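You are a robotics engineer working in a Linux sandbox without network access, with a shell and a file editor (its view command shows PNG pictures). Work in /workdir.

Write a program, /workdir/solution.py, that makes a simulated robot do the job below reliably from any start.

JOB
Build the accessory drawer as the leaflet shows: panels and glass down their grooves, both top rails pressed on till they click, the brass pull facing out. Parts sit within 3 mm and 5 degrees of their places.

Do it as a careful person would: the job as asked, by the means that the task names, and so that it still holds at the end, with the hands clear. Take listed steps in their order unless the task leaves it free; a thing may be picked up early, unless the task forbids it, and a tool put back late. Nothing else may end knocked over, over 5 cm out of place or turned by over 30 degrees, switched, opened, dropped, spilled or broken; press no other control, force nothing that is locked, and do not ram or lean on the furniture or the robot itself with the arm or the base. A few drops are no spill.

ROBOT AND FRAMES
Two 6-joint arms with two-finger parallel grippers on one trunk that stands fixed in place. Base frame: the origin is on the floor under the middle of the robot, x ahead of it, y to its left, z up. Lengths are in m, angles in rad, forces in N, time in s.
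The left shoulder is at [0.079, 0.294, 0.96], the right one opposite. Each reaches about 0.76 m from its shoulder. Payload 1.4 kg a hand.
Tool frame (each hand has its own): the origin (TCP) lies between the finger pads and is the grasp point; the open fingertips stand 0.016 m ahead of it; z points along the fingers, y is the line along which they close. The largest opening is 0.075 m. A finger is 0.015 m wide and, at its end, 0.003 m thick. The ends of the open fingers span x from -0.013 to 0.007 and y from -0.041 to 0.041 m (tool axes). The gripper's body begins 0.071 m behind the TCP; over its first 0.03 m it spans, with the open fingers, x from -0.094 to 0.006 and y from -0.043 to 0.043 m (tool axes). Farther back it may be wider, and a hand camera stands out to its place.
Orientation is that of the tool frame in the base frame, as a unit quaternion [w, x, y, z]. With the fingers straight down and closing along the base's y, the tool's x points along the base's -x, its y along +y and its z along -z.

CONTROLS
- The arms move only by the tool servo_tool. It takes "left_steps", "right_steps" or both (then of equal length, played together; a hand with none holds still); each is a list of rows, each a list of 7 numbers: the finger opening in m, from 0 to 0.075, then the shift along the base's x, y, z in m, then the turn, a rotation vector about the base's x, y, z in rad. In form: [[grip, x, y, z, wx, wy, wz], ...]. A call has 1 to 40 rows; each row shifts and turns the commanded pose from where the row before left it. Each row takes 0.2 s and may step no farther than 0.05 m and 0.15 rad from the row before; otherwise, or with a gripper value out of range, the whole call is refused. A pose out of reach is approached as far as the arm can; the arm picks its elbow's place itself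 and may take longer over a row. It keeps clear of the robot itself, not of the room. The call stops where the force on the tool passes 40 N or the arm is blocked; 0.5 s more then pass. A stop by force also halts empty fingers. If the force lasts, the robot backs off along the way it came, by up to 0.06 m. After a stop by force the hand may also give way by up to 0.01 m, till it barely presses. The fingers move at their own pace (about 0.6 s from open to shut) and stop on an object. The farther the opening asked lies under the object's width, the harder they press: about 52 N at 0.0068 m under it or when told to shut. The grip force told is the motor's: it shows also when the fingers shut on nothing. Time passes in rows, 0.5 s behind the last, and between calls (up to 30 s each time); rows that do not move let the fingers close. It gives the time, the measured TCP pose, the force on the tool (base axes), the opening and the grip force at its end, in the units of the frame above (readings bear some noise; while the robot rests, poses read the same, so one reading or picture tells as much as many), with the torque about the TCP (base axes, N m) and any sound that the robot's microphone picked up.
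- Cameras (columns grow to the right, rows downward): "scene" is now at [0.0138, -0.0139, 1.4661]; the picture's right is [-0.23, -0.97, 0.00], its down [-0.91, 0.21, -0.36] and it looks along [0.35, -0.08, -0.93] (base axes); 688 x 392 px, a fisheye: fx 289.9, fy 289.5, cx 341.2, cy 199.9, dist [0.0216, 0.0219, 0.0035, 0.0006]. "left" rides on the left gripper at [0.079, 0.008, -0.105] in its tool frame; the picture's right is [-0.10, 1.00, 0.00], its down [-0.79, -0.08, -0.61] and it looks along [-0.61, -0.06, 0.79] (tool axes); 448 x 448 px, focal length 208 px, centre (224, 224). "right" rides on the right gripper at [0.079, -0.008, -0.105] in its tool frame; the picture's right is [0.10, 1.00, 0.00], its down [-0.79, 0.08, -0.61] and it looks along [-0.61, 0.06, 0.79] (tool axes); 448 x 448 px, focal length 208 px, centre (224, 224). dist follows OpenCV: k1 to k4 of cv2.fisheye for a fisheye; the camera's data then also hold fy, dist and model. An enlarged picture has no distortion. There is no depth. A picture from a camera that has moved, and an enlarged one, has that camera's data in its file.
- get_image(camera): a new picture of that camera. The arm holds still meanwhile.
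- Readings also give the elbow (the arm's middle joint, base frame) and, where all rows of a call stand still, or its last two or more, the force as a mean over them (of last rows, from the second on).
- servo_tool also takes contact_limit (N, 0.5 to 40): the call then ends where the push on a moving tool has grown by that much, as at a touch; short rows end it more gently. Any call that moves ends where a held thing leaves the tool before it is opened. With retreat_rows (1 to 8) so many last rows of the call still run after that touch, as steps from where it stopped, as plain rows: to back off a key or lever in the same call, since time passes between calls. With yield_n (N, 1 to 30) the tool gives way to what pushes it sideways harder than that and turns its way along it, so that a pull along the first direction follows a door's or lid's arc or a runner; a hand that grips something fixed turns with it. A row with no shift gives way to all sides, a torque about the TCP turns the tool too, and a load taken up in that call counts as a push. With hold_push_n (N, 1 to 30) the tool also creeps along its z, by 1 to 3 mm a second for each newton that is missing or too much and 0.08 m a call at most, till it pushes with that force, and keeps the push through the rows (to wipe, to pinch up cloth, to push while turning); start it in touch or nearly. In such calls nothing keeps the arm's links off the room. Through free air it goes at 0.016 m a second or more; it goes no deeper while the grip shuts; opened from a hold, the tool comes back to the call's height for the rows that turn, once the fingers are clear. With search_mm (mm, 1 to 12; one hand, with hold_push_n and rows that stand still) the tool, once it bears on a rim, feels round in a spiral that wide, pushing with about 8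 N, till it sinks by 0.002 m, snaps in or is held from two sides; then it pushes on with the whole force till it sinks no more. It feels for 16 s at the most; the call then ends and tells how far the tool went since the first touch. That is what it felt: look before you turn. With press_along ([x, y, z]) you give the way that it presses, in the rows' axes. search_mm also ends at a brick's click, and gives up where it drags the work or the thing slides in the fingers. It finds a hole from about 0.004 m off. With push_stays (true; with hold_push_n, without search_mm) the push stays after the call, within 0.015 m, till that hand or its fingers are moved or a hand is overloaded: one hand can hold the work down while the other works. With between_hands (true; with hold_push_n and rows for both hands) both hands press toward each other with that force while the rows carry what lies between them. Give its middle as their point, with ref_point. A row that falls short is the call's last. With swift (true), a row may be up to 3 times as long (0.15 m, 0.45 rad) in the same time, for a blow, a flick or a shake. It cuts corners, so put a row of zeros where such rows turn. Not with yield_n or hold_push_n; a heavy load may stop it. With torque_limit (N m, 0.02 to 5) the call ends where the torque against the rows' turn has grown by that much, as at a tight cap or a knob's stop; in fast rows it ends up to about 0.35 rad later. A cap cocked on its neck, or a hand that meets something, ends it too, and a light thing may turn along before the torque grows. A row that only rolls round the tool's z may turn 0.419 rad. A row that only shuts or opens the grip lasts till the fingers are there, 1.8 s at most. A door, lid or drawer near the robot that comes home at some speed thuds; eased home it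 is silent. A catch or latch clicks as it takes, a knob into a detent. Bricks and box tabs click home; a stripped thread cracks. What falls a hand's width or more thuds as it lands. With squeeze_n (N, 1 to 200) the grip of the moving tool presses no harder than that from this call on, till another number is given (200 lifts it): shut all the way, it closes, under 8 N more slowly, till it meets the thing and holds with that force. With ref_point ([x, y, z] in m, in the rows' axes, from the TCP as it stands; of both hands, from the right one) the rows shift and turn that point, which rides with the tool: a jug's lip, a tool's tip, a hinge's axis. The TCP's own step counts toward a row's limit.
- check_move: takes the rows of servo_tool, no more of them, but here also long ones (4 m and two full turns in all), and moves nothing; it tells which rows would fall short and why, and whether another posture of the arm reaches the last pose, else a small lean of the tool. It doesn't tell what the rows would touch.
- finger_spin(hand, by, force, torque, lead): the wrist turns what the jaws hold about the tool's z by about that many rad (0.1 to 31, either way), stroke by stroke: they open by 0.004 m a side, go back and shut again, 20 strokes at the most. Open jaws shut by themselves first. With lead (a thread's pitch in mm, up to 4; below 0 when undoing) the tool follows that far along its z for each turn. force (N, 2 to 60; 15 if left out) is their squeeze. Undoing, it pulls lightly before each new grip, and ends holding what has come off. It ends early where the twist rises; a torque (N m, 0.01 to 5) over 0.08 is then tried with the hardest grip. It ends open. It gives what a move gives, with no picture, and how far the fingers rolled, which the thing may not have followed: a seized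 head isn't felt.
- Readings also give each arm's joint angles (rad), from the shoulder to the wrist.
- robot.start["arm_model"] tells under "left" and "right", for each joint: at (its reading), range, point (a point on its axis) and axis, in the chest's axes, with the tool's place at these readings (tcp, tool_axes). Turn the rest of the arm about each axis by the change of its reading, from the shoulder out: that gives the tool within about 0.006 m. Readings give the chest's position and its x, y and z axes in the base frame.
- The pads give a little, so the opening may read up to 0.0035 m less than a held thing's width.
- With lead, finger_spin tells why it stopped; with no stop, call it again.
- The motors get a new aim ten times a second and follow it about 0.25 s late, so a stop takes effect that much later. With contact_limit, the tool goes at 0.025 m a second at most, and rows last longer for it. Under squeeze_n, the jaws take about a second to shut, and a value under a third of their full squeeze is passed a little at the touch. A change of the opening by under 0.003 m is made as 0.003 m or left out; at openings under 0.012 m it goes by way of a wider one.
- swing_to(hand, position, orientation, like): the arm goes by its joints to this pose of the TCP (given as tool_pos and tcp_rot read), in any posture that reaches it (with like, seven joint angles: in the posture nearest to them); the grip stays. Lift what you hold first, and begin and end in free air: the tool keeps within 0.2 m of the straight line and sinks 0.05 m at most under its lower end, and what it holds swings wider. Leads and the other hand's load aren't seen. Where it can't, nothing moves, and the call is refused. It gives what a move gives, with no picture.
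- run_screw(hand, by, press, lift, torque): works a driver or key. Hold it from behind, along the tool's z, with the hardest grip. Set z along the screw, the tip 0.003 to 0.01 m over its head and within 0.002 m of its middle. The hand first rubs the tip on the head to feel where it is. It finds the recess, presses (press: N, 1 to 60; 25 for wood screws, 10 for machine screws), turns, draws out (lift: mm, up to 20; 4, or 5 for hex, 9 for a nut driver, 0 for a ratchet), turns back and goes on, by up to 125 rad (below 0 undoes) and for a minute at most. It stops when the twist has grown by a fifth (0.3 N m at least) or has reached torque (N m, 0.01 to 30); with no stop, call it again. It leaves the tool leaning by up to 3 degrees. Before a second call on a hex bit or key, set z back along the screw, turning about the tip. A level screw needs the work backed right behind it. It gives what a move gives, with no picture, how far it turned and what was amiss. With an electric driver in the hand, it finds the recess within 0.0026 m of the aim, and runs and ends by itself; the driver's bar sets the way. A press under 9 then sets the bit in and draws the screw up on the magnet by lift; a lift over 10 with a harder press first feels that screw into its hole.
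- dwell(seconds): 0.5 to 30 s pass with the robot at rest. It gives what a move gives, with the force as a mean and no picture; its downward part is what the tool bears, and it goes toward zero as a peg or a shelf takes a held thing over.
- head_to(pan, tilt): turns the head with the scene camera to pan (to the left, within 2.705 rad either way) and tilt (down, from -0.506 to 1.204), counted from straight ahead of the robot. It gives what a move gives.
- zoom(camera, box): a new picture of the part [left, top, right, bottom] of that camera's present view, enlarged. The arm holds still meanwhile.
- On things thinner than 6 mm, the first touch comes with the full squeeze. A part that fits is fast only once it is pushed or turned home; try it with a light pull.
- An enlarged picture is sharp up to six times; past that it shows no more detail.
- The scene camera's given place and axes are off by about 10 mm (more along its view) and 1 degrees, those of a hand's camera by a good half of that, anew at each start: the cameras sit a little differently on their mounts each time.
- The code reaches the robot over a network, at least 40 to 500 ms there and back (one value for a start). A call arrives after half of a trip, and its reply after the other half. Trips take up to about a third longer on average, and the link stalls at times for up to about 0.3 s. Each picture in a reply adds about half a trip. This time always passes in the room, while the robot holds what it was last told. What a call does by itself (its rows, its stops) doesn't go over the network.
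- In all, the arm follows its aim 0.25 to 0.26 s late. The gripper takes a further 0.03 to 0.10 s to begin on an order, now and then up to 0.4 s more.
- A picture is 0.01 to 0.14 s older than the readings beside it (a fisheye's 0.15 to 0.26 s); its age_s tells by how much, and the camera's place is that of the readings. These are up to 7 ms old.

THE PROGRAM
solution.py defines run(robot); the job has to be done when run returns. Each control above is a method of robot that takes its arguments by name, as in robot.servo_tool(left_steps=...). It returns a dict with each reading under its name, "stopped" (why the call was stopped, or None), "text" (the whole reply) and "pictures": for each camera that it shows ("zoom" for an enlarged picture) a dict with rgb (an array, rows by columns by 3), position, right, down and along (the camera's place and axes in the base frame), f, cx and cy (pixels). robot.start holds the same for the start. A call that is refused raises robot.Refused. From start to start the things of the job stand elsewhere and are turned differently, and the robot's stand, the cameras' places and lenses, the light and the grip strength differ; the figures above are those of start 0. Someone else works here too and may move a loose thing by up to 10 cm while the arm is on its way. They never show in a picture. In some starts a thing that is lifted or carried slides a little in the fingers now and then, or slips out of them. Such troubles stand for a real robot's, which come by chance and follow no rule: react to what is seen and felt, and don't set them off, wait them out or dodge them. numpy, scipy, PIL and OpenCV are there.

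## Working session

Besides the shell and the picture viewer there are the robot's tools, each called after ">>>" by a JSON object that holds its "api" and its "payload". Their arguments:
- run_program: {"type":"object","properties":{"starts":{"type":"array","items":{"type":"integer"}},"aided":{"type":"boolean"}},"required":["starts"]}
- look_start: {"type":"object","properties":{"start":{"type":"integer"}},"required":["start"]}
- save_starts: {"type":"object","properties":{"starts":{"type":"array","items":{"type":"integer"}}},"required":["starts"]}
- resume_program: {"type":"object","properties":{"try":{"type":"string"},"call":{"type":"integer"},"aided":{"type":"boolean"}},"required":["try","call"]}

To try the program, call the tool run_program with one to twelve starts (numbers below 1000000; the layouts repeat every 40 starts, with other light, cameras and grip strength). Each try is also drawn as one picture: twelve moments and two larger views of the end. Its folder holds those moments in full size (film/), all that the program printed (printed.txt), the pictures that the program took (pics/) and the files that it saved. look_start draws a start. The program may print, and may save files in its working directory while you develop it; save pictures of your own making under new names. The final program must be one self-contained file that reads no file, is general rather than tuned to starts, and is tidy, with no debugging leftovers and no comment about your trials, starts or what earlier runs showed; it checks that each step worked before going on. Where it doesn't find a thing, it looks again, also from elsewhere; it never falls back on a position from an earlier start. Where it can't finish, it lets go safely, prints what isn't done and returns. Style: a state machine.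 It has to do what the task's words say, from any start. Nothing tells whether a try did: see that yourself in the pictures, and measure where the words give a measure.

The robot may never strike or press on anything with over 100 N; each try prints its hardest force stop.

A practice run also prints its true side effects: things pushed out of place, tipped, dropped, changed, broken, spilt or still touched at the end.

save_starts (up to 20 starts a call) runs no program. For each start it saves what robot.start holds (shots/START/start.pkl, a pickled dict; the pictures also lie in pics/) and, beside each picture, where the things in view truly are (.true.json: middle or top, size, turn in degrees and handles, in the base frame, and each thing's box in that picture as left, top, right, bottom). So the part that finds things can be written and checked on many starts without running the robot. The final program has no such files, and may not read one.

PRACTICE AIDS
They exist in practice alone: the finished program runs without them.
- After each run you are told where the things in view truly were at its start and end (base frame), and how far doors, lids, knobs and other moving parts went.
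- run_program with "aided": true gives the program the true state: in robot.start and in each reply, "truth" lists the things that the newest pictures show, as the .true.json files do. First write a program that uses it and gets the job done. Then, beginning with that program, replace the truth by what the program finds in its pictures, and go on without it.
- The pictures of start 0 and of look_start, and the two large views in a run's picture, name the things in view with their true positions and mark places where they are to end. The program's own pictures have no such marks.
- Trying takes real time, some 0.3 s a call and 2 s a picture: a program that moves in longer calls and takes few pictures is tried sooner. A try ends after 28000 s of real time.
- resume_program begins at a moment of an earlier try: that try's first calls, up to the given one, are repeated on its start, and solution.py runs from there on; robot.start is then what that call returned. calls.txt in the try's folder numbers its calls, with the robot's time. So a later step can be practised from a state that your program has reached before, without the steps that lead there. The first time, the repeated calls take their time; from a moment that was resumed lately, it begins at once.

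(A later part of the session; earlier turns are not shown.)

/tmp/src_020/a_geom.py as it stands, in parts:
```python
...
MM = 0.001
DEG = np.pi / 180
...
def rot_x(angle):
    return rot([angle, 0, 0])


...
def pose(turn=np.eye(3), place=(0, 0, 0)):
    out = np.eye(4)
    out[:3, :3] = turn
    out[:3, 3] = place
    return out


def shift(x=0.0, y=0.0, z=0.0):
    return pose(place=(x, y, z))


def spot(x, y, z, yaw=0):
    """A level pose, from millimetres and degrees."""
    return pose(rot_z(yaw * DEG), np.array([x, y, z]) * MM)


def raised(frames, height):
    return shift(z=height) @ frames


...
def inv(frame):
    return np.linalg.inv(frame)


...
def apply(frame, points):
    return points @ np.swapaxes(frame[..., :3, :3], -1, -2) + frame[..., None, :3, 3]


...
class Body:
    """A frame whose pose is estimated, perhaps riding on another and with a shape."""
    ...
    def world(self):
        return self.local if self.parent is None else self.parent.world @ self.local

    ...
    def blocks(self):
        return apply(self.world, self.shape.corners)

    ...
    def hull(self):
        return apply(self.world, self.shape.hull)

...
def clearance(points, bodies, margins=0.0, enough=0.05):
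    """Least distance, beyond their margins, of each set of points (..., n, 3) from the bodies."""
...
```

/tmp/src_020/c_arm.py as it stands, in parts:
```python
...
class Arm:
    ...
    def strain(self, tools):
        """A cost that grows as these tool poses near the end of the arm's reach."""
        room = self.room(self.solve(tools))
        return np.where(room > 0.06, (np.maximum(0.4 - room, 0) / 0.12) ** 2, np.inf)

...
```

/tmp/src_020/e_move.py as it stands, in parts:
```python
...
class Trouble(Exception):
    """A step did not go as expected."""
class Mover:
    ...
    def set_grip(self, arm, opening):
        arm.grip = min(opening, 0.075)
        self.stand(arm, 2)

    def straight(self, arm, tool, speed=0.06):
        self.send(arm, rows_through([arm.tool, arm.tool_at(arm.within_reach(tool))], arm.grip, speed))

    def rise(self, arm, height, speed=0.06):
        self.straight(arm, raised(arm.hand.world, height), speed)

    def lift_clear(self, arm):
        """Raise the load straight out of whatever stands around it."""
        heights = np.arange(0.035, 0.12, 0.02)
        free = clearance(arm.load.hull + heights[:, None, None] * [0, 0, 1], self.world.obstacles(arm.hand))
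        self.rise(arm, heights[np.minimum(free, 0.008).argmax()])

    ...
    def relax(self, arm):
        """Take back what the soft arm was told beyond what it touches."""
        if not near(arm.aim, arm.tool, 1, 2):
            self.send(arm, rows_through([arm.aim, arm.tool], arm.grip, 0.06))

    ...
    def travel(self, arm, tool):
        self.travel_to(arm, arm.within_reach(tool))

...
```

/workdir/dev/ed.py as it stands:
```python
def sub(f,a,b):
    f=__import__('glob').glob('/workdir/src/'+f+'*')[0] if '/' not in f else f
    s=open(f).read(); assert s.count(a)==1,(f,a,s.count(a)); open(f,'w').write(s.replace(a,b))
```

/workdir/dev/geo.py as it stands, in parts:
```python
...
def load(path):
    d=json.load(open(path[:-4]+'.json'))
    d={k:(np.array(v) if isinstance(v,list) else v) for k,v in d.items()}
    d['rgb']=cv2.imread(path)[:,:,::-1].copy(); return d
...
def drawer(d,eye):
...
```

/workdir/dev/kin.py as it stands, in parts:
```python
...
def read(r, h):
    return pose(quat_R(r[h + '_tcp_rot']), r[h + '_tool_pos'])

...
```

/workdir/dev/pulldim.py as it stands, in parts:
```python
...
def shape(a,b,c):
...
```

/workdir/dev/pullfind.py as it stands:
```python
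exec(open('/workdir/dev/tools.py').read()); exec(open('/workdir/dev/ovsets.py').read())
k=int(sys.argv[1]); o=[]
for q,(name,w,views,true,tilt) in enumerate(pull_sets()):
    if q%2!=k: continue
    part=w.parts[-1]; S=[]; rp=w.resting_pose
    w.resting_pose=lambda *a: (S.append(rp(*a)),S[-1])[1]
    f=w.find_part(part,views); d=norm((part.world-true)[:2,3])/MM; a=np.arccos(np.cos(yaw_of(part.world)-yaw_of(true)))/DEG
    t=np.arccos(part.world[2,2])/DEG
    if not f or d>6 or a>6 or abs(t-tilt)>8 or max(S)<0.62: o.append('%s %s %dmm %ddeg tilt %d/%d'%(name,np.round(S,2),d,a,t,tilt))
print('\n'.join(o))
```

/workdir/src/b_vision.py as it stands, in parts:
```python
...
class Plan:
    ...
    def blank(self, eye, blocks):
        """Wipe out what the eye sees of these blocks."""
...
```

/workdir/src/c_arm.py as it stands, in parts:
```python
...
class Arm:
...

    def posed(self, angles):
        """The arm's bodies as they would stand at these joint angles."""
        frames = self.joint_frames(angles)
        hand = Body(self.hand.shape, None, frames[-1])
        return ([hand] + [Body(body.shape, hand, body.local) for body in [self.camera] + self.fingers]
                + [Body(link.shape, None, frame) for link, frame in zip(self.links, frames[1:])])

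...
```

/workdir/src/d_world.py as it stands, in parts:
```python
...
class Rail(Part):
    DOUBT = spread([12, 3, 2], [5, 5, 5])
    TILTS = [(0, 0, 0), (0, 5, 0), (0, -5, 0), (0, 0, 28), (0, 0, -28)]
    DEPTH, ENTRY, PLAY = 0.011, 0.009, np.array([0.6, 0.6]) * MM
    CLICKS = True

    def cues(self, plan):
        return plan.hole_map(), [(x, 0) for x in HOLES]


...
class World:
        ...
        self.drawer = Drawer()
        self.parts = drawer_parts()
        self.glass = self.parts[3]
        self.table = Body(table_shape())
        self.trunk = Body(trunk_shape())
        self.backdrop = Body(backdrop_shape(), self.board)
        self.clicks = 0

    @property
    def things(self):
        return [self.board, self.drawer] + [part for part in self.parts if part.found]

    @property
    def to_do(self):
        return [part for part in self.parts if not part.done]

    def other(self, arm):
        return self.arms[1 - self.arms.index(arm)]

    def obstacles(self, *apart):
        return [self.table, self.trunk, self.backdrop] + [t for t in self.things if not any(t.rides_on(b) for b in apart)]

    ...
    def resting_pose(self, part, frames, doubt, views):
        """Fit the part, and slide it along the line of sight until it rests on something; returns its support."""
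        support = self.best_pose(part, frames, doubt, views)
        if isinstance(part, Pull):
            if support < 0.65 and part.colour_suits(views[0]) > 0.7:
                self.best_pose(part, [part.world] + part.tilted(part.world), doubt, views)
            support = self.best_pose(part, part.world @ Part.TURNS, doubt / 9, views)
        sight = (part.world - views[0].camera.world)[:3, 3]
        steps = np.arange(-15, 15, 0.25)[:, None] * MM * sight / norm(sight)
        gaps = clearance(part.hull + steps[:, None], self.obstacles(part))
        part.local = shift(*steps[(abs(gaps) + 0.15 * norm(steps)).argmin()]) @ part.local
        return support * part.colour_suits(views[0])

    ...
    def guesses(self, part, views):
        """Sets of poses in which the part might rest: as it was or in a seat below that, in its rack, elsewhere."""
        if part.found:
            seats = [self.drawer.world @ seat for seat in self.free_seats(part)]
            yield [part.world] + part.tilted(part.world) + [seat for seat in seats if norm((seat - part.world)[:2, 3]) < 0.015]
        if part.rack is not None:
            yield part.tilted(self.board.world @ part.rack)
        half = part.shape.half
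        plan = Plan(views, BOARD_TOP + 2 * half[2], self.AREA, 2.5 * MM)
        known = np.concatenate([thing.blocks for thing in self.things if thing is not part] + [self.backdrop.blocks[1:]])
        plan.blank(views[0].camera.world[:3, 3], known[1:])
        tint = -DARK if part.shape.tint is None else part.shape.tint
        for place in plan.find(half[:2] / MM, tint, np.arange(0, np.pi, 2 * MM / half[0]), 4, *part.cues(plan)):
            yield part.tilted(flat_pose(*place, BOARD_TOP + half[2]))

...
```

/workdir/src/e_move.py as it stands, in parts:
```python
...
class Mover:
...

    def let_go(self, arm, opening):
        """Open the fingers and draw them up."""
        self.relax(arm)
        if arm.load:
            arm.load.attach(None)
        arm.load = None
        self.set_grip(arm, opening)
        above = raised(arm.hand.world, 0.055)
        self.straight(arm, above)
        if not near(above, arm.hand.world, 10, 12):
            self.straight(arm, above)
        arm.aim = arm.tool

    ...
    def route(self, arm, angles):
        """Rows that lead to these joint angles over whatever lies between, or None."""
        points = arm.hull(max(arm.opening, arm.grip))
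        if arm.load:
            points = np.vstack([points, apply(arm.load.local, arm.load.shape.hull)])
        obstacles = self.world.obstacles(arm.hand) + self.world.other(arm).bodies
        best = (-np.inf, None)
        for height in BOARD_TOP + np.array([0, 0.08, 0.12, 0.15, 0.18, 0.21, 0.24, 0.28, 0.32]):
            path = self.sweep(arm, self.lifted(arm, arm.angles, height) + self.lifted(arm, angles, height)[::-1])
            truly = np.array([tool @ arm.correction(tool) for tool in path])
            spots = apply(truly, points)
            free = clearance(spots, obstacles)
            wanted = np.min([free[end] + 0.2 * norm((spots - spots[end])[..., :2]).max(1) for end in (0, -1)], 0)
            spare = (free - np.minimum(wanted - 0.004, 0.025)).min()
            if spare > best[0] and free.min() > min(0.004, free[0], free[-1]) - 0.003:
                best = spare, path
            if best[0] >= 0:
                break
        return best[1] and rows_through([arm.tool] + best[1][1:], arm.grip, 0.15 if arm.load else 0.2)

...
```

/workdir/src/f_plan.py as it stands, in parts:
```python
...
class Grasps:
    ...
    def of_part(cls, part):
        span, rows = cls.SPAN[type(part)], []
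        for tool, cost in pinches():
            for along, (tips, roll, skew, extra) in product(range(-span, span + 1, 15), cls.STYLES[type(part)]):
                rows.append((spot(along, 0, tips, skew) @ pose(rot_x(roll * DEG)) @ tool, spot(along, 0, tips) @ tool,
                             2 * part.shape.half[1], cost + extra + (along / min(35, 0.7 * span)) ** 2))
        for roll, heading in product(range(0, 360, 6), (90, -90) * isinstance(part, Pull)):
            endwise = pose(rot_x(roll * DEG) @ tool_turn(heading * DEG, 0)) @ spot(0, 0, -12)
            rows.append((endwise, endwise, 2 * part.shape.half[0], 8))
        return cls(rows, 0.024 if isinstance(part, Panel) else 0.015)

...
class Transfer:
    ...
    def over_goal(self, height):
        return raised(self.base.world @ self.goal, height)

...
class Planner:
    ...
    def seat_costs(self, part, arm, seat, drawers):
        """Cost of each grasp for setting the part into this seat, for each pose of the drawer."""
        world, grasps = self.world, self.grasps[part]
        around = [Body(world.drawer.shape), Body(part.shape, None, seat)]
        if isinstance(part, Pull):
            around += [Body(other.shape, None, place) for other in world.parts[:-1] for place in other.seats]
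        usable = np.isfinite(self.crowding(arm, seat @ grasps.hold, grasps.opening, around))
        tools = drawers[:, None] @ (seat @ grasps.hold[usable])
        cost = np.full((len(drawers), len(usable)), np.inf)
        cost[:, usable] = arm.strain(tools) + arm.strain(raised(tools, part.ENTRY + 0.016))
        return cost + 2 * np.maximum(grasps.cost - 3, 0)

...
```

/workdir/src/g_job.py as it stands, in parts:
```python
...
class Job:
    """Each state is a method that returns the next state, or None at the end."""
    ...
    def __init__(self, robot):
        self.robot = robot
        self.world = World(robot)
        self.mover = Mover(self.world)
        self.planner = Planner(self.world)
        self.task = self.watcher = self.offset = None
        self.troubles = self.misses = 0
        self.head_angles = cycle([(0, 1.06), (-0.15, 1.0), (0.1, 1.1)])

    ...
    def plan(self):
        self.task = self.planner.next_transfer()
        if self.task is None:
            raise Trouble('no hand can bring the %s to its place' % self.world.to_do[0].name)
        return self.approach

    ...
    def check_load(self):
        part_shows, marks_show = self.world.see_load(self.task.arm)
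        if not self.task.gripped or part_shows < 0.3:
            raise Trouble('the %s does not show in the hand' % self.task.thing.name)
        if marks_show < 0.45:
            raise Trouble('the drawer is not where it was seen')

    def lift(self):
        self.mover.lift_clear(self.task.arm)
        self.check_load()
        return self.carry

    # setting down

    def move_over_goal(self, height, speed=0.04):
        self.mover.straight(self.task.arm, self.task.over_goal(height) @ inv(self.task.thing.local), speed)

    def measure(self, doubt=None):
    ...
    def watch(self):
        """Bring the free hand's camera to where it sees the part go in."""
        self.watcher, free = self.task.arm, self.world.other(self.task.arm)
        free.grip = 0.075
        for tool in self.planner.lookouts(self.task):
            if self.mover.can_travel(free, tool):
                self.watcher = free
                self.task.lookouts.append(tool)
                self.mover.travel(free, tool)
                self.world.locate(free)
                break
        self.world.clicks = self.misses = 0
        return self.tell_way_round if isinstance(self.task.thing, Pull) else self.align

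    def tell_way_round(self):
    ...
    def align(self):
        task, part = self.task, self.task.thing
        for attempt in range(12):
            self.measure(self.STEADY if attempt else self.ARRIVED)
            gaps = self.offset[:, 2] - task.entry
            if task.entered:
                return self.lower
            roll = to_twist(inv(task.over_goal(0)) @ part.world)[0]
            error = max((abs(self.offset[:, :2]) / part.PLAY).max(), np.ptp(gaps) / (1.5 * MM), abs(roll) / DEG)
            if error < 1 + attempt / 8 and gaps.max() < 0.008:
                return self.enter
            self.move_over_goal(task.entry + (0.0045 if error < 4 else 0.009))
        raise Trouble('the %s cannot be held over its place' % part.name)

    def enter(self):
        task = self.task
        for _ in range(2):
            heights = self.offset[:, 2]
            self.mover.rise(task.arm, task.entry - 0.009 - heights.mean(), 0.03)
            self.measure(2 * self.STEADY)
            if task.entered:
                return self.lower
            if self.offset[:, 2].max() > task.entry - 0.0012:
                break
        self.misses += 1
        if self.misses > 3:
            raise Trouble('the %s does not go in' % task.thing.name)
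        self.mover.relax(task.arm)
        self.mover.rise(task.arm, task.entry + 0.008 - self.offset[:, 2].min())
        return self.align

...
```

```bash
cd /workdir && export OMP_NUM_THREADS=1 && python3 - <<'E'
exec(open('dev/ed.py').read())
sub('g_','if self.misses > 3:','if self.misses > 4:')
sub('g_','''    def move_over_goal(self, height, speed=0.04):
        self.mover.straight(self.task.arm, self.task.over_goal(height) @ inv(self.task.thing.local), speed)
''','''    def move_over_goal(self, height, aside=(0, 0)):
        self.mover.straight(self.task.arm, self.task.over_goal(height) @ shift(*aside) @ inv(self.task.thing.local), 0.04)
''')
sub('g_','self.task = self.watcher = self.offset = None','self.task = self.watcher = self.offset = self.allowance = None')
sub('g_','''        self.world.clicks = self.misses = 0
''','''        self.world.clicks = self.misses = 0
        self.allowance = np.zeros(2)
''')
sub('g_','''            error = max((abs(self.offset[:, :2]) / part.PLAY).max(), np.ptp(gaps) / (1.5 * MM), abs(roll) / DEG)
''','''            sideways = abs(self.offset[:, :2] - self.allowance) / part.PLAY
            error = max(sideways.max(), np.ptp(gaps) / (1.5 * MM), abs(roll) / DEG)
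''')
sub('g_','(0.0045 if error < 4 else 0.009))','(0.0045 if error < 4 else 0.009), self.allowance)')
sub('g_','''    def enter(self):
''','''    def enter(self):
        """Go down into the guides; after a miss, allow for the way in which the part strayed."""
''')
sub('g_','''        self.mover.relax(task.arm)
        self.mover.rise(task.arm, task.entry + 0.008''','''        self.allowance = (self.allowance - 0.7 * self.offset[:, :2].mean(0)).clip(-1.5 * MM, 1.5 * MM)
        self.mover.relax(task.arm)
        self.mover.rise(task.arm, task.entry + 0.008''')
# away from the edge before rising
sub('e_','''    def let_go(self, arm, opening):''','''    def draw_in(self, arm):
        """Bring a load from the table's edge in over the board while it is still low."""
        board = self.world.board.world
        lacking = -0.09 - (inv(board) @ arm.load.world)[1, 3]
        for inward, aside in product(np.arange(min(lacking, 0.1), 0.025, -0.02), (0, 0.04, -0.04, 0.08, -0.08)):
            tools = np.array([shift(*board[:3, :2] @ [aside, inward] * share) @ arm.hand.world for share in np.linspace(0.2, 1, 9)])
            if arm.strain(tools[-1]) < 6 and clearance(apply(tools, arm.laden_hull), self.world.obstacles(arm.hand)).min() > 0.012:
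                return self.straight(arm, tools[-1])

    def let_go(self, arm, opening):''')
sub('e_','''        points = arm.hull(max(arm.opening, arm.grip))
        if arm.load:
            points = np.vstack([points, apply(arm.load.local, arm.load.shape.hull)])
        obstacles =''','''        points = arm.laden_hull
        obstacles =''')
sub('c_','''    def posed(self, angles):''','''    @property
    def laden_hull(self):
        points = self.hull(max(self.opening, self.grip))
        return np.vstack([points, apply(self.load.local, self.load.shape.hull)]) if self.load else points

    def posed(self, angles):''')
sub('g_','''        self.mover.lift_clear(self.task.arm)
        self.check_load()
''','''        self.mover.lift_clear(self.task.arm)
        self.check_load()
        self.mover.draw_in(self.task.arm)
''')
# parts that fell into the drawer; a rail on its side
sub('d_','''        known = np.concatenate([thing.blocks for thing in self.things if thing is not part] + [self.backdrop.blocks[1:]])
        plan.blank(views[0].camera.world[:3, 3], known[1:])
''','''        standing = [ground.blocks[1:] for ground in (self.board, self.drawer, self.backdrop)]
        others = [other.blocks for other in self.parts if other.found and other is not part]
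        plan.blank(views[0].camera.world[:3, 3], np.concatenate(standing + others))
''')
sub('d_','steps = np.arange(-15, 15, 0.25)','steps = np.arange(-25, 15, 0.25)')
sub('d_','''(0, 0, 28), (0, 0, -28)]
''','''(0, 0, 28), (0, 0, -28), (0, 0, 90)]
    RESTS = [(0, 0), (48, 20)]
''')
sub('f_','''            for along, (tips, roll, skew, extra) in product(range(-span, span + 1, 15), cls.STYLES[type(part)]):
                rows.append((spot(along, 0, tips, skew) @ pose(rot_x(roll * DEG)) @ tool, spot(along, 0, tips) @ tool,
                             2 * part.shape.half[1], cost + extra + (along / min(35, 0.7 * span)) ** 2))
''','''            for along, (tips, roll, skew, extra) in product(range(-span, span + 1, 15), cls.STYLES[type(part)]):
                rows.append((spot(along, 0, tips, skew) @ pose(rot_x(roll * DEG)) @ tool, spot(along, 0, tips) @ tool,
                             2 * part.shape.half[1], cost + extra + (along / min(35, 0.7 * span)) ** 2))
            for along in (0, 30, -30) * isinstance(part, Rail):
                on_its_side = pose(rot_x(-90 * DEG)) @ spot(along, 0, 0) @ tool
                rows.append((on_its_side, on_its_side, 2 * part.shape.half[2], cost + 8 + abs(along) / 30))
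''')
E
sed -n '/def true_world/,$p' dev/tools.py | tail -14
```

```text
    w.drawer.local=P['dr'][0]; w.drawer.local[2,3]=BOARD_TOP
    for p,T in zip(w.parts,P['ba']+P['si']+P['gl']+(P['to']*2)[:2]+P['br']): p.local=T; p.found=True
    if len(P['to'])==1: w.parts[5].found=False
    return w
_RP={}
def load_case(c):
    R=_RP.setdefault(c['d'],None) or Replay(c['d']); _RP[c['d']]=R
    if not hasattr(R,'w') or not isinstance(R.__dict__.get('w'),World): R.w=World(R)
    w=R.w; B=[w.head,w.board,w.drawer]+w.parts+[b for a in w.arms for b in a.bodies]
    for b,l,p in zip(B,c['local'],c['parent']): b.expect(l,spread(0,0)); b.parent=None if p is None else B[p]
    for p,f,dn in zip(w.parts,c['found'],c['done']): p.found=f; p.done=dn
    for a,t,l in zip(w.arms,c['tool'],c['load']): a.tool=t; a.load=B[l] if l else None
    views=[View(list(R.get(n)['pictures'].values())[0],B[k]) for n,k in zip(c['ns'],c['cams'])]
    return w,B,views
```

```bash
cd /workdir && export OMP_NUM_THREADS=1 && python3 - <<'E'
exec(open('dev/ed.py').read())
sub('f_','''        around = [Body(world.drawer.shape), Body(part.shape, None, seat)]
        if isinstance(part, Pull):
            around += [Body(other.shape, None, place) for other in world.parts[:-1] for place in other.seats]
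''','''        around = [Body(world.drawer.shape), Body(part.shape, None, seat)]
        around += [Body(other.shape, None, place) for other in world.parts[:world.parts.index(part)] for place in other.seats]
''')
E
cat > dev/fault.py <<'E'
# practice only: let go of a rail on its side and of the pull over the drawer, to try the recoveries
_did=set(); _carry=Job.carry
def carry(j):
    t=j.task; a=t.arm; p=t.thing; w=j.world
    if type(p) not in _did and t.base is w.drawer:
        if isinstance(p,Rail):
            opts=[p.world@pose(rot_x(s*68*DEG))@inv(p.local) for s in (1,-1)]
            opts=[raised(o,h) for h in (0,0.01,0.02) for o in opts]
            opts=[o for o in opts if a.strain(o)<8 and clearance(apply(o,a.laden_hull),w.obstacles(a.hand))>0.003]
            if opts:
                _did.add(Rail); j.mover.travel(a,opts[0]); j.mover.set_grip(a,0.06); j.mover.straight(a,a.hand.world@shift(z=-0.03)); raise Trouble('TEST let go of rail')
        if isinstance(p,Pull):
            _did.add(Pull); r=np.random.default_rng(j.robot.n).uniform(-1,1,2)
            j.mover.travel(a,w.drawer.world@spot(70*r[0],-35+35*r[1],125)@inv(p.local)); j.mover.set_grip(a,0.05); raise Trouble('TEST let go of pull')
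    return _carry(j)
Job.carry=carry
E
dev/mk dev/fault.py; (python3 dev/simplan.py 2 35 5 > /tmp/s1 & python3 dev/simplan.py 36 1 26 > /tmp/s2; wait); cat /tmp/s1 /tmp/s2;  (python3 dev/pullfind.py 0 & python3 dev/pullfind.py 1; wait)
```

```text
2 DRAGL -0>-48,y-50(l0) R0.1/36 L0.3/28 L0.4/29 R0.1/29 L0.3/29 R0.0/29 L1.0/29 38s
35 DRAGR 4>-32,y0(l0) R3.0/29 L1.3/29 L1.4/36 R0.9/29 L1.3/36 R0.1/29 L0.8/36 38s
5 R2.2/36 R2.8/29 L0.3/28 R0.0/34 L0.1/29 R0.0/36 R2.4/34 33s
36 STAGEL pull(1.0) DRAGR -100>-40,y-50(l0) R0.3/29 L1.1/28 L0.9/29 R0.2/29 L0.7/29 R0.0/29 L0.6/29 60s
1 STAGEL pull(8.1) DRAGL 2>-34,y-50(l0) R0.3/29 L0.9/28 L0.3/36 R0.1/29 L0.1/29 R0.0/29 L0.6/36 59s
26 R0.0/29 R0.7/29 L0.3/28 R0.2/29 L0.3/28 R0.3/36 STAGEL pull(1.2) L1.4/28 42s
25/8 [0.67] 5mm 1deg tilt 24/16
1/223 [0.83] 1mm 179deg tilt 17/90
7/8 [0.86] 5mm 0deg tilt 25/16
46/7 [0.81] 1mm 179deg tilt 16/16
44/7 [0.7] 6mm 1deg tilt 14/16
42/7 [0.81] 3mm 0deg tilt 25/16
5/8 [0.81] 1mm 179deg tilt 0/4
41/7 [0.86] 3mm 3deg tilt 17/34
```

```bash
cd /workdir && ls && cat dev/fault.py && wc -l src/*.py
```

```text
dev
pics
runs
shots
solution.py
src
start0
# practice only: let go of a rail on its side and of the pull over the drawer, to try the recoveries
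_did=set(); _carry=Job.carry
def carry(j):
    t=j.task; a=t.arm; p=t.thing; w=j.world
    if type(p) not in _did and t.base is w.drawer:
        if isinstance(p,Rail):
            opts=[p.world@pose(rot_x(s*68*DEG))@inv(p.local) for s in (1,-1)]
            opts=[raised(o,h) for h in (0,0.01,0.02) for o in opts]
            opts=[o for o in opts if a.strain(o)<8 and clearance(apply(o,a.laden_hull),w.obstacles(a.hand))>0.003]
            if opts:
                _did.add(Rail); j.mover.travel(a,opts[0]); j.mover.set_grip(a,0.06); j.mover.straight(a,a.hand.world@shift(z=-0.03)); raise Trouble('TEST let go of rail')
        if isinstance(p,Pull):
            _did.add(Pull); r=np.random.default_rng(j.robot.n).uniform(-1,1,2)
            j.mover.travel(a,w.drawer.world@spot(70*r[0],-35+35*r[1],125)@inv(p.local)); j.mover.set_grip(a,0.05); raise Trouble('TEST let go of pull')
    return _carry(j)
Job.carry=carry
   344 src/a_geom.py
   385 src/b_vision.py
   190 src/c_arm.py
   434 src/d_world.py
   124 src/e_move.py
   315 src/f_plan.py
   308 src/g_job.py
  2100 total
```

```bash
cd /workdir && cat src/g_job.py
```

```text
# ---------------------------------------------------------------- the state machine

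class Job:
    """Each state is a method that returns the next state, or None at the end."""
    STEADY = spread(0.4, 0.8)
    ARRIVED = spread(0.8, 3)
    PATIENCE = 8

    def __init__(self, robot):
        self.robot = robot
        self.world = World(robot)
        self.mover = Mover(self.world)
        self.planner = Planner(self.world)
        self.task = self.watcher = self.offset = self.allowance = None
        self.troubles = self.misses = 0
        self.head_angles = cycle([(0, 1.06), (-0.15, 1.0), (0.1, 1.1)])

    def run(self):
        state = self.wake
        while state is not None:
            try:
                state = state()
            except (Trouble, self.robot.Refused) as trouble:
                print('%s: %s' % (state.__name__, trouble))
                self.troubles += 1
                state = self.recover if self.troubles < 2 * self.PATIENCE else None
        left = [part.name for part in self.world.to_do]
        print('Not done: %s.' % ', '.join(left) if left else 'The drawer is built.')

    # looking and deciding

    def wake(self):
        for arm in self.world.arms:
            calibrated = self.world.calibrate_hand(arm)
            self.mover.park(arm)
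            if not calibrated:
                self.world.calibrate_hand(arm)
        return self.survey

    def survey(self):
        for pan, tilt in islice(self.head_angles, 3):
            self.world.update(self.robot.head_to(pan=pan, tilt=tilt))
            if self.world.survey():
                return self.look_round
        print('The work board and the drawer floor were not found.')
        return None

    def look_round(self):
        for arm in sorted(self.world.arms, key=lambda arm: arm is not self.watcher):
            self.mover.park(arm)
        self.task = None
        if self.troubles >= self.PATIENCE or not self.world.to_do:
            return None
        if not self.world.refresh():
            self.troubles += 1
            return self.survey
        return self.plan if self.world.to_do[0].found else self.search

    def search(self):
        """Look over the table with the hands' cameras for a part that the head does not see."""
        world, part = self.world, self.world.to_do[0]
        for arm in world.arms:
            for y, heading in ((0.5, 30), (0.25, 0), (0.0, -30)):
                turn = tool_turn(arm.side * heading * DEG + 0.5 * np.sin(2 * self.troubles), -10 * DEG)
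                self.mover.travel(arm, pose(turn, (0.47, arm.side * y, BOARD_TOP + 0.17)))
                views = world.hand_views(arm)
                world.observe(views, world.marks())
                if world.find_part(part, views, arm):
                    return self.plan
            self.mover.park(arm)
        raise Trouble('the %s is not to be seen' % part.name)

    def plan(self):
        self.task = self.planner.next_transfer()
        if self.task is None:
            raise Trouble('no hand can bring the %s to its place' % self.world.to_do[0].name)
        return self.approach

    # taking hold

    def approach(self):
        task, arm, thing = self.task, self.task.arm, self.task.thing
        self.mover.park(self.world.other(arm))
        arm.grip = task.opening
        self.mover.travel(arm, task.over_thing(thing.DEPTH + 0.04))
        if self.world.examine(arm, thing) < 0.45:
            raise Trouble('the %s is not where it was seen' % thing.name)
        if near(task.origin, thing.world, 8 + 4 * min(self.troubles, 2), 12):
            return self.descend
        self.troubles += 0.5
        return self.plan

    def descend(self):
        task, arm, thing = self.task, self.task.arm, self.task.thing
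        for height in (thing.DEPTH + 0.012, 0.001, 0, 0):
            self.mover.straight(arm, task.over_thing(height))
            if self.world.glance(arm, thing, thing.DOUBT / 16) < 0.35 and height > thing.DEPTH:
                raise Trouble('the %s has moved' % thing.name)
            if near(task.over_thing(0), arm.hand.world, 3, (1 if height else 2.5) + 120 * thing.DEPTH):
                return self.grasp
        if not near(task.over_thing(0), arm.hand.world, 5, 6.5):
            raise Trouble('the fingers do not get round the %s' % thing.name)
        self.mover.relax(arm)
        return self.grasp

    def grasp(self):
        task, arm, thing = self.task, self.task.arm, self.task.thing
        self.mover.set_grip(arm, 0)
        if not task.gripped:
            raise Trouble('the fingers did not shut squarely on the %s' % thing.name)
        if thing is self.world.drawer:
            return self.drag
        begun = task.entered
        slip = to_twist(inv(arm.hand.world) @ task.over_thing(0)) * [0, 1, 0, 1, 0, 1]
        thing.parent, thing.local, arm.load = arm.hand, from_twist(slip) @ inv(task.hold), thing
        return self.watch if begun else self.lift

    def drag(self):
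        """Slide the drawer along its path, correcting each step by where it has got to."""
        world, arm, drawer = self.world, self.task.arm, self.world.drawer
        for step, frame in enumerate(world.board.world @ np.r_[self.task.goal[1:], self.task.goal[-1:]]):
            before = arm.hand.world
            self.mover.straight(arm, frame @ inv(drawer.world) @ before, 0.04)
            turn = yaw_of(arm.hand.world @ inv(before))
            drawer.local = flat_pose(*arm.hand.world[:2, 3], turn) @ inv(flat_pose(*before[:2, 3], 0)) @ drawer.local
            lost = step % 2 and world.best_pose(drawer, [drawer.local], drawer.DOUBT, [world.close_view(drawer.box)]) < 0.45
            if lost or not near(arm.aim, arm.tool, 25, 70):
                raise Trouble('the drawer does not follow the hand')
        return self.release

    def check_load(self):
        part_shows, marks_show = self.world.see_load(self.task.arm)
        if not self.task.gripped or part_shows < 0.3:
            raise Trouble('the %s does not show in the hand' % self.task.thing.name)
        if marks_show < 0.45:
            raise Trouble('the drawer is not where it was seen')

    def lift(self):
        self.mover.lift_clear(self.task.arm)
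        self.check_load()
        self.mover.draw_in(self.task.arm)
        return self.carry

    # setting down

    def move_over_goal(self, height, aside=(0, 0)):
        self.mover.straight(self.task.arm, self.task.over_goal(height) @ shift(*aside) @ inv(self.task.thing.local), 0.04)

    def measure(self, doubt=None):
        """Find how far the part's ends are from the goal."""
        task, part = self.task, self.task.thing
        if self.world.compare(task, self.watcher, doubt) < 0.55:
            self.world.locate(self.watcher)
            if self.world.compare(task, self.watcher, self.ARRIVED) < 0.45:
                raise Trouble('the %s or its place is not where it should be' % part.name)
        self.offset = part.offset_from(task.over_goal(0))

    def carry(self):
        task = self.task
        self.mover.travel(task.arm, task.over_goal(task.entry + 0.032) @ inv(task.thing.local))
        self.check_load()
        return self.watch if task.entry else self.lay_down

    def lay_down(self):
        for height in (0.008, 0.0):
            self.move_over_goal(height)
        return self.release

    def watch(self):
        """Bring the free hand's camera to where it sees the part go in."""
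        self.watcher, free = self.task.arm, self.world.other(self.task.arm)
        free.grip = 0.075
        for tool in self.planner.lookouts(self.task):
            if self.mover.can_travel(free, tool):
                self.watcher = free
                self.task.lookouts.append(tool)
                self.mover.travel(free, tool)
                self.world.locate(free)
                break
        self.world.clicks = self.misses = 0
        self.allowance = np.zeros(2)
        return self.tell_way_round if isinstance(self.task.thing, Pull) else self.align

    def tell_way_round(self):
        task, part = self.task, self.task.thing
        self.measure(self.ARRIVED)
        believed = part.local
        self.world.confirm(part, [task.arm, self.watcher])
        if near(believed, part.local, 90, 10):
            return self.align
        task.origin = task.origin @ HALF_TURN
        self.troubles += 1
        return self.put_back

    def align(self):
        task, part = self.task, self.task.thing
        for attempt in range(12):
            self.measure(self.STEADY if attempt else self.ARRIVED)
            gaps = self.offset[:, 2] - task.entry
            if task.entered:
                return self.lower
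            roll = to_twist(inv(task.over_goal(0)) @ part.world)[0]
            sideways = abs(self.offset[:, :2] - self.allowance) / part.PLAY
            error = max(sideways.max(), np.ptp(gaps) / (1.5 * MM), abs(roll) / DEG)
            if error < 1 + attempt / 8 and gaps.max() < 0.008:
                return self.enter
            self.move_over_goal(task.entry + (0.0045 if error < 4 else 0.009), self.allowance)
        raise Trouble('the %s cannot be held over its place' % part.name)

    def enter(self):
        """Go down into the guides; after a miss, allow for the way in which the part strayed."""
        task = self.task
        for _ in range(2):
            heights = self.offset[:, 2]
            self.mover.rise(task.arm, task.entry - 0.009 - heights.mean(), 0.03)
            self.measure(2 * self.STEADY)
            if task.entered:
                return self.lower
            if self.offset[:, 2].max() > task.entry - 0.0012:
                break
        self.misses += 1
        if self.misses > 4:
            raise Trouble('the %s does not go in' % task.thing.name)
        self.allowance = (self.allowance - 0.7 * self.offset[:, :2].mean(0)).clip(-1.5 * MM, 1.5 * MM)
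        self.mover.relax(task.arm)
        self.mover.rise(task.arm, task.entry + 0.008 - self.offset[:, 2].min())
        return self.align

    def lower(self):
        clicks = self.task.thing.CLICKS
        for _ in range(3):
            if self.offset[:, 2].max() < (0.003 if clicks else 0.0012):
                break
            self.mover.rise(self.task.arm, -self.offset[:, 2].mean() - 0.004, 0.04)
            self.measure()
        if not self.task.entered:
            raise Trouble('the %s has left its guides' % self.task.thing.name)
        return self.press if clicks else self.release

    def press(self):
        for force in (14, 22, 30):
            if not self.world.clicks:
                self.mover.press(self.task.arm, force)
        return self.release

    def release(self):
        self.mover.let_go(self.task.arm, self.task.opening)
        return self.check if self.task.base is self.world.drawer else self.look_round

    def check(self):
        part = self.task.thing
        self.measure()
        if (abs(self.offset) > np.array([2.8, 2, 2]) * MM).any():
            raise Trouble('the %s does not sit in its place' % part.name)
        if isinstance(part, Pull) and not self.world.confirm(part, [self.task.arm, self.watcher]):
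            raise Trouble('the %s sits askew or the wrong way round' % part.name)
        if part.CLICKS and not self.world.clicks and self.offset[:, 2].mean() > 0.7 * MM:
            raise Trouble('the %s has not clicked home' % part.name)
        part.parent, part.local, part.done = self.world.drawer, self.task.goal, True
        self.troubles = 0
        return self.look_round

    # when something went wrong

    def recover(self):
        task = self.task
        if task and task.arm.load:
            task.setbacks += 1
            self.mover.set_grip(task.arm, 0)
            if task.arm.opening > task.width / 4 and task.setbacks < 7:
                return {5: self.put_back, 6: self.put_down}.get(task.setbacks, self.regain)
        if task and task not in task.thing.failures:
            task.thing.failures.append(task)
        if task and (task.arm.load or not task.arm.parked):
            self.mover.let_go(task.arm, max(task.opening, task.arm.opening + 0.01 * (task.arm.grip == 0)))
        return self.look_round

    def regain(self):
        """With the part still in the hand: get clear, look again, and go on or take it back."""
        task, arm = self.task, self.task.arm
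        self.mover.park(self.world.other(arm))
        self.mover.relax(arm)
        if clearance(arm.load.hull, self.world.obstacles(arm.hand)) < 0.015:
            self.mover.lift_clear(arm)
        self.world.follow_drawer(self.world.overview())
        self.check_load()
        if task.setbacks > 2 or np.isinf(arm.strain(task.over_goal(task.entry) @ inv(arm.load.local))):
            task.turn_back(self.world.board)
        return self.carry

    def put_back(self):
        """Set the part down where it came from."""
        task = self.task
        task.turn_back(self.world.board)
        self.mover.park(self.world.other(task.arm))
        self.mover.travel(task.arm, task.over_goal(0.04) @ inv(task.thing.local))
        return self.lay_down

    def put_down(self):
        """With no way back, lower the part onto whatever is under it."""
        arm, drops = self.task.arm, np.arange(0, 0.4, 0.002)
        free = clearance(arm.load.hull - drops[:, None, None] * [0, 0, 1], self.world.obstacles(arm.hand))
        self.mover.rise(arm, -drops[(free < 0).argmax()], 0.04)
        return self.release


def run(robot):
    Job(robot).run()
```

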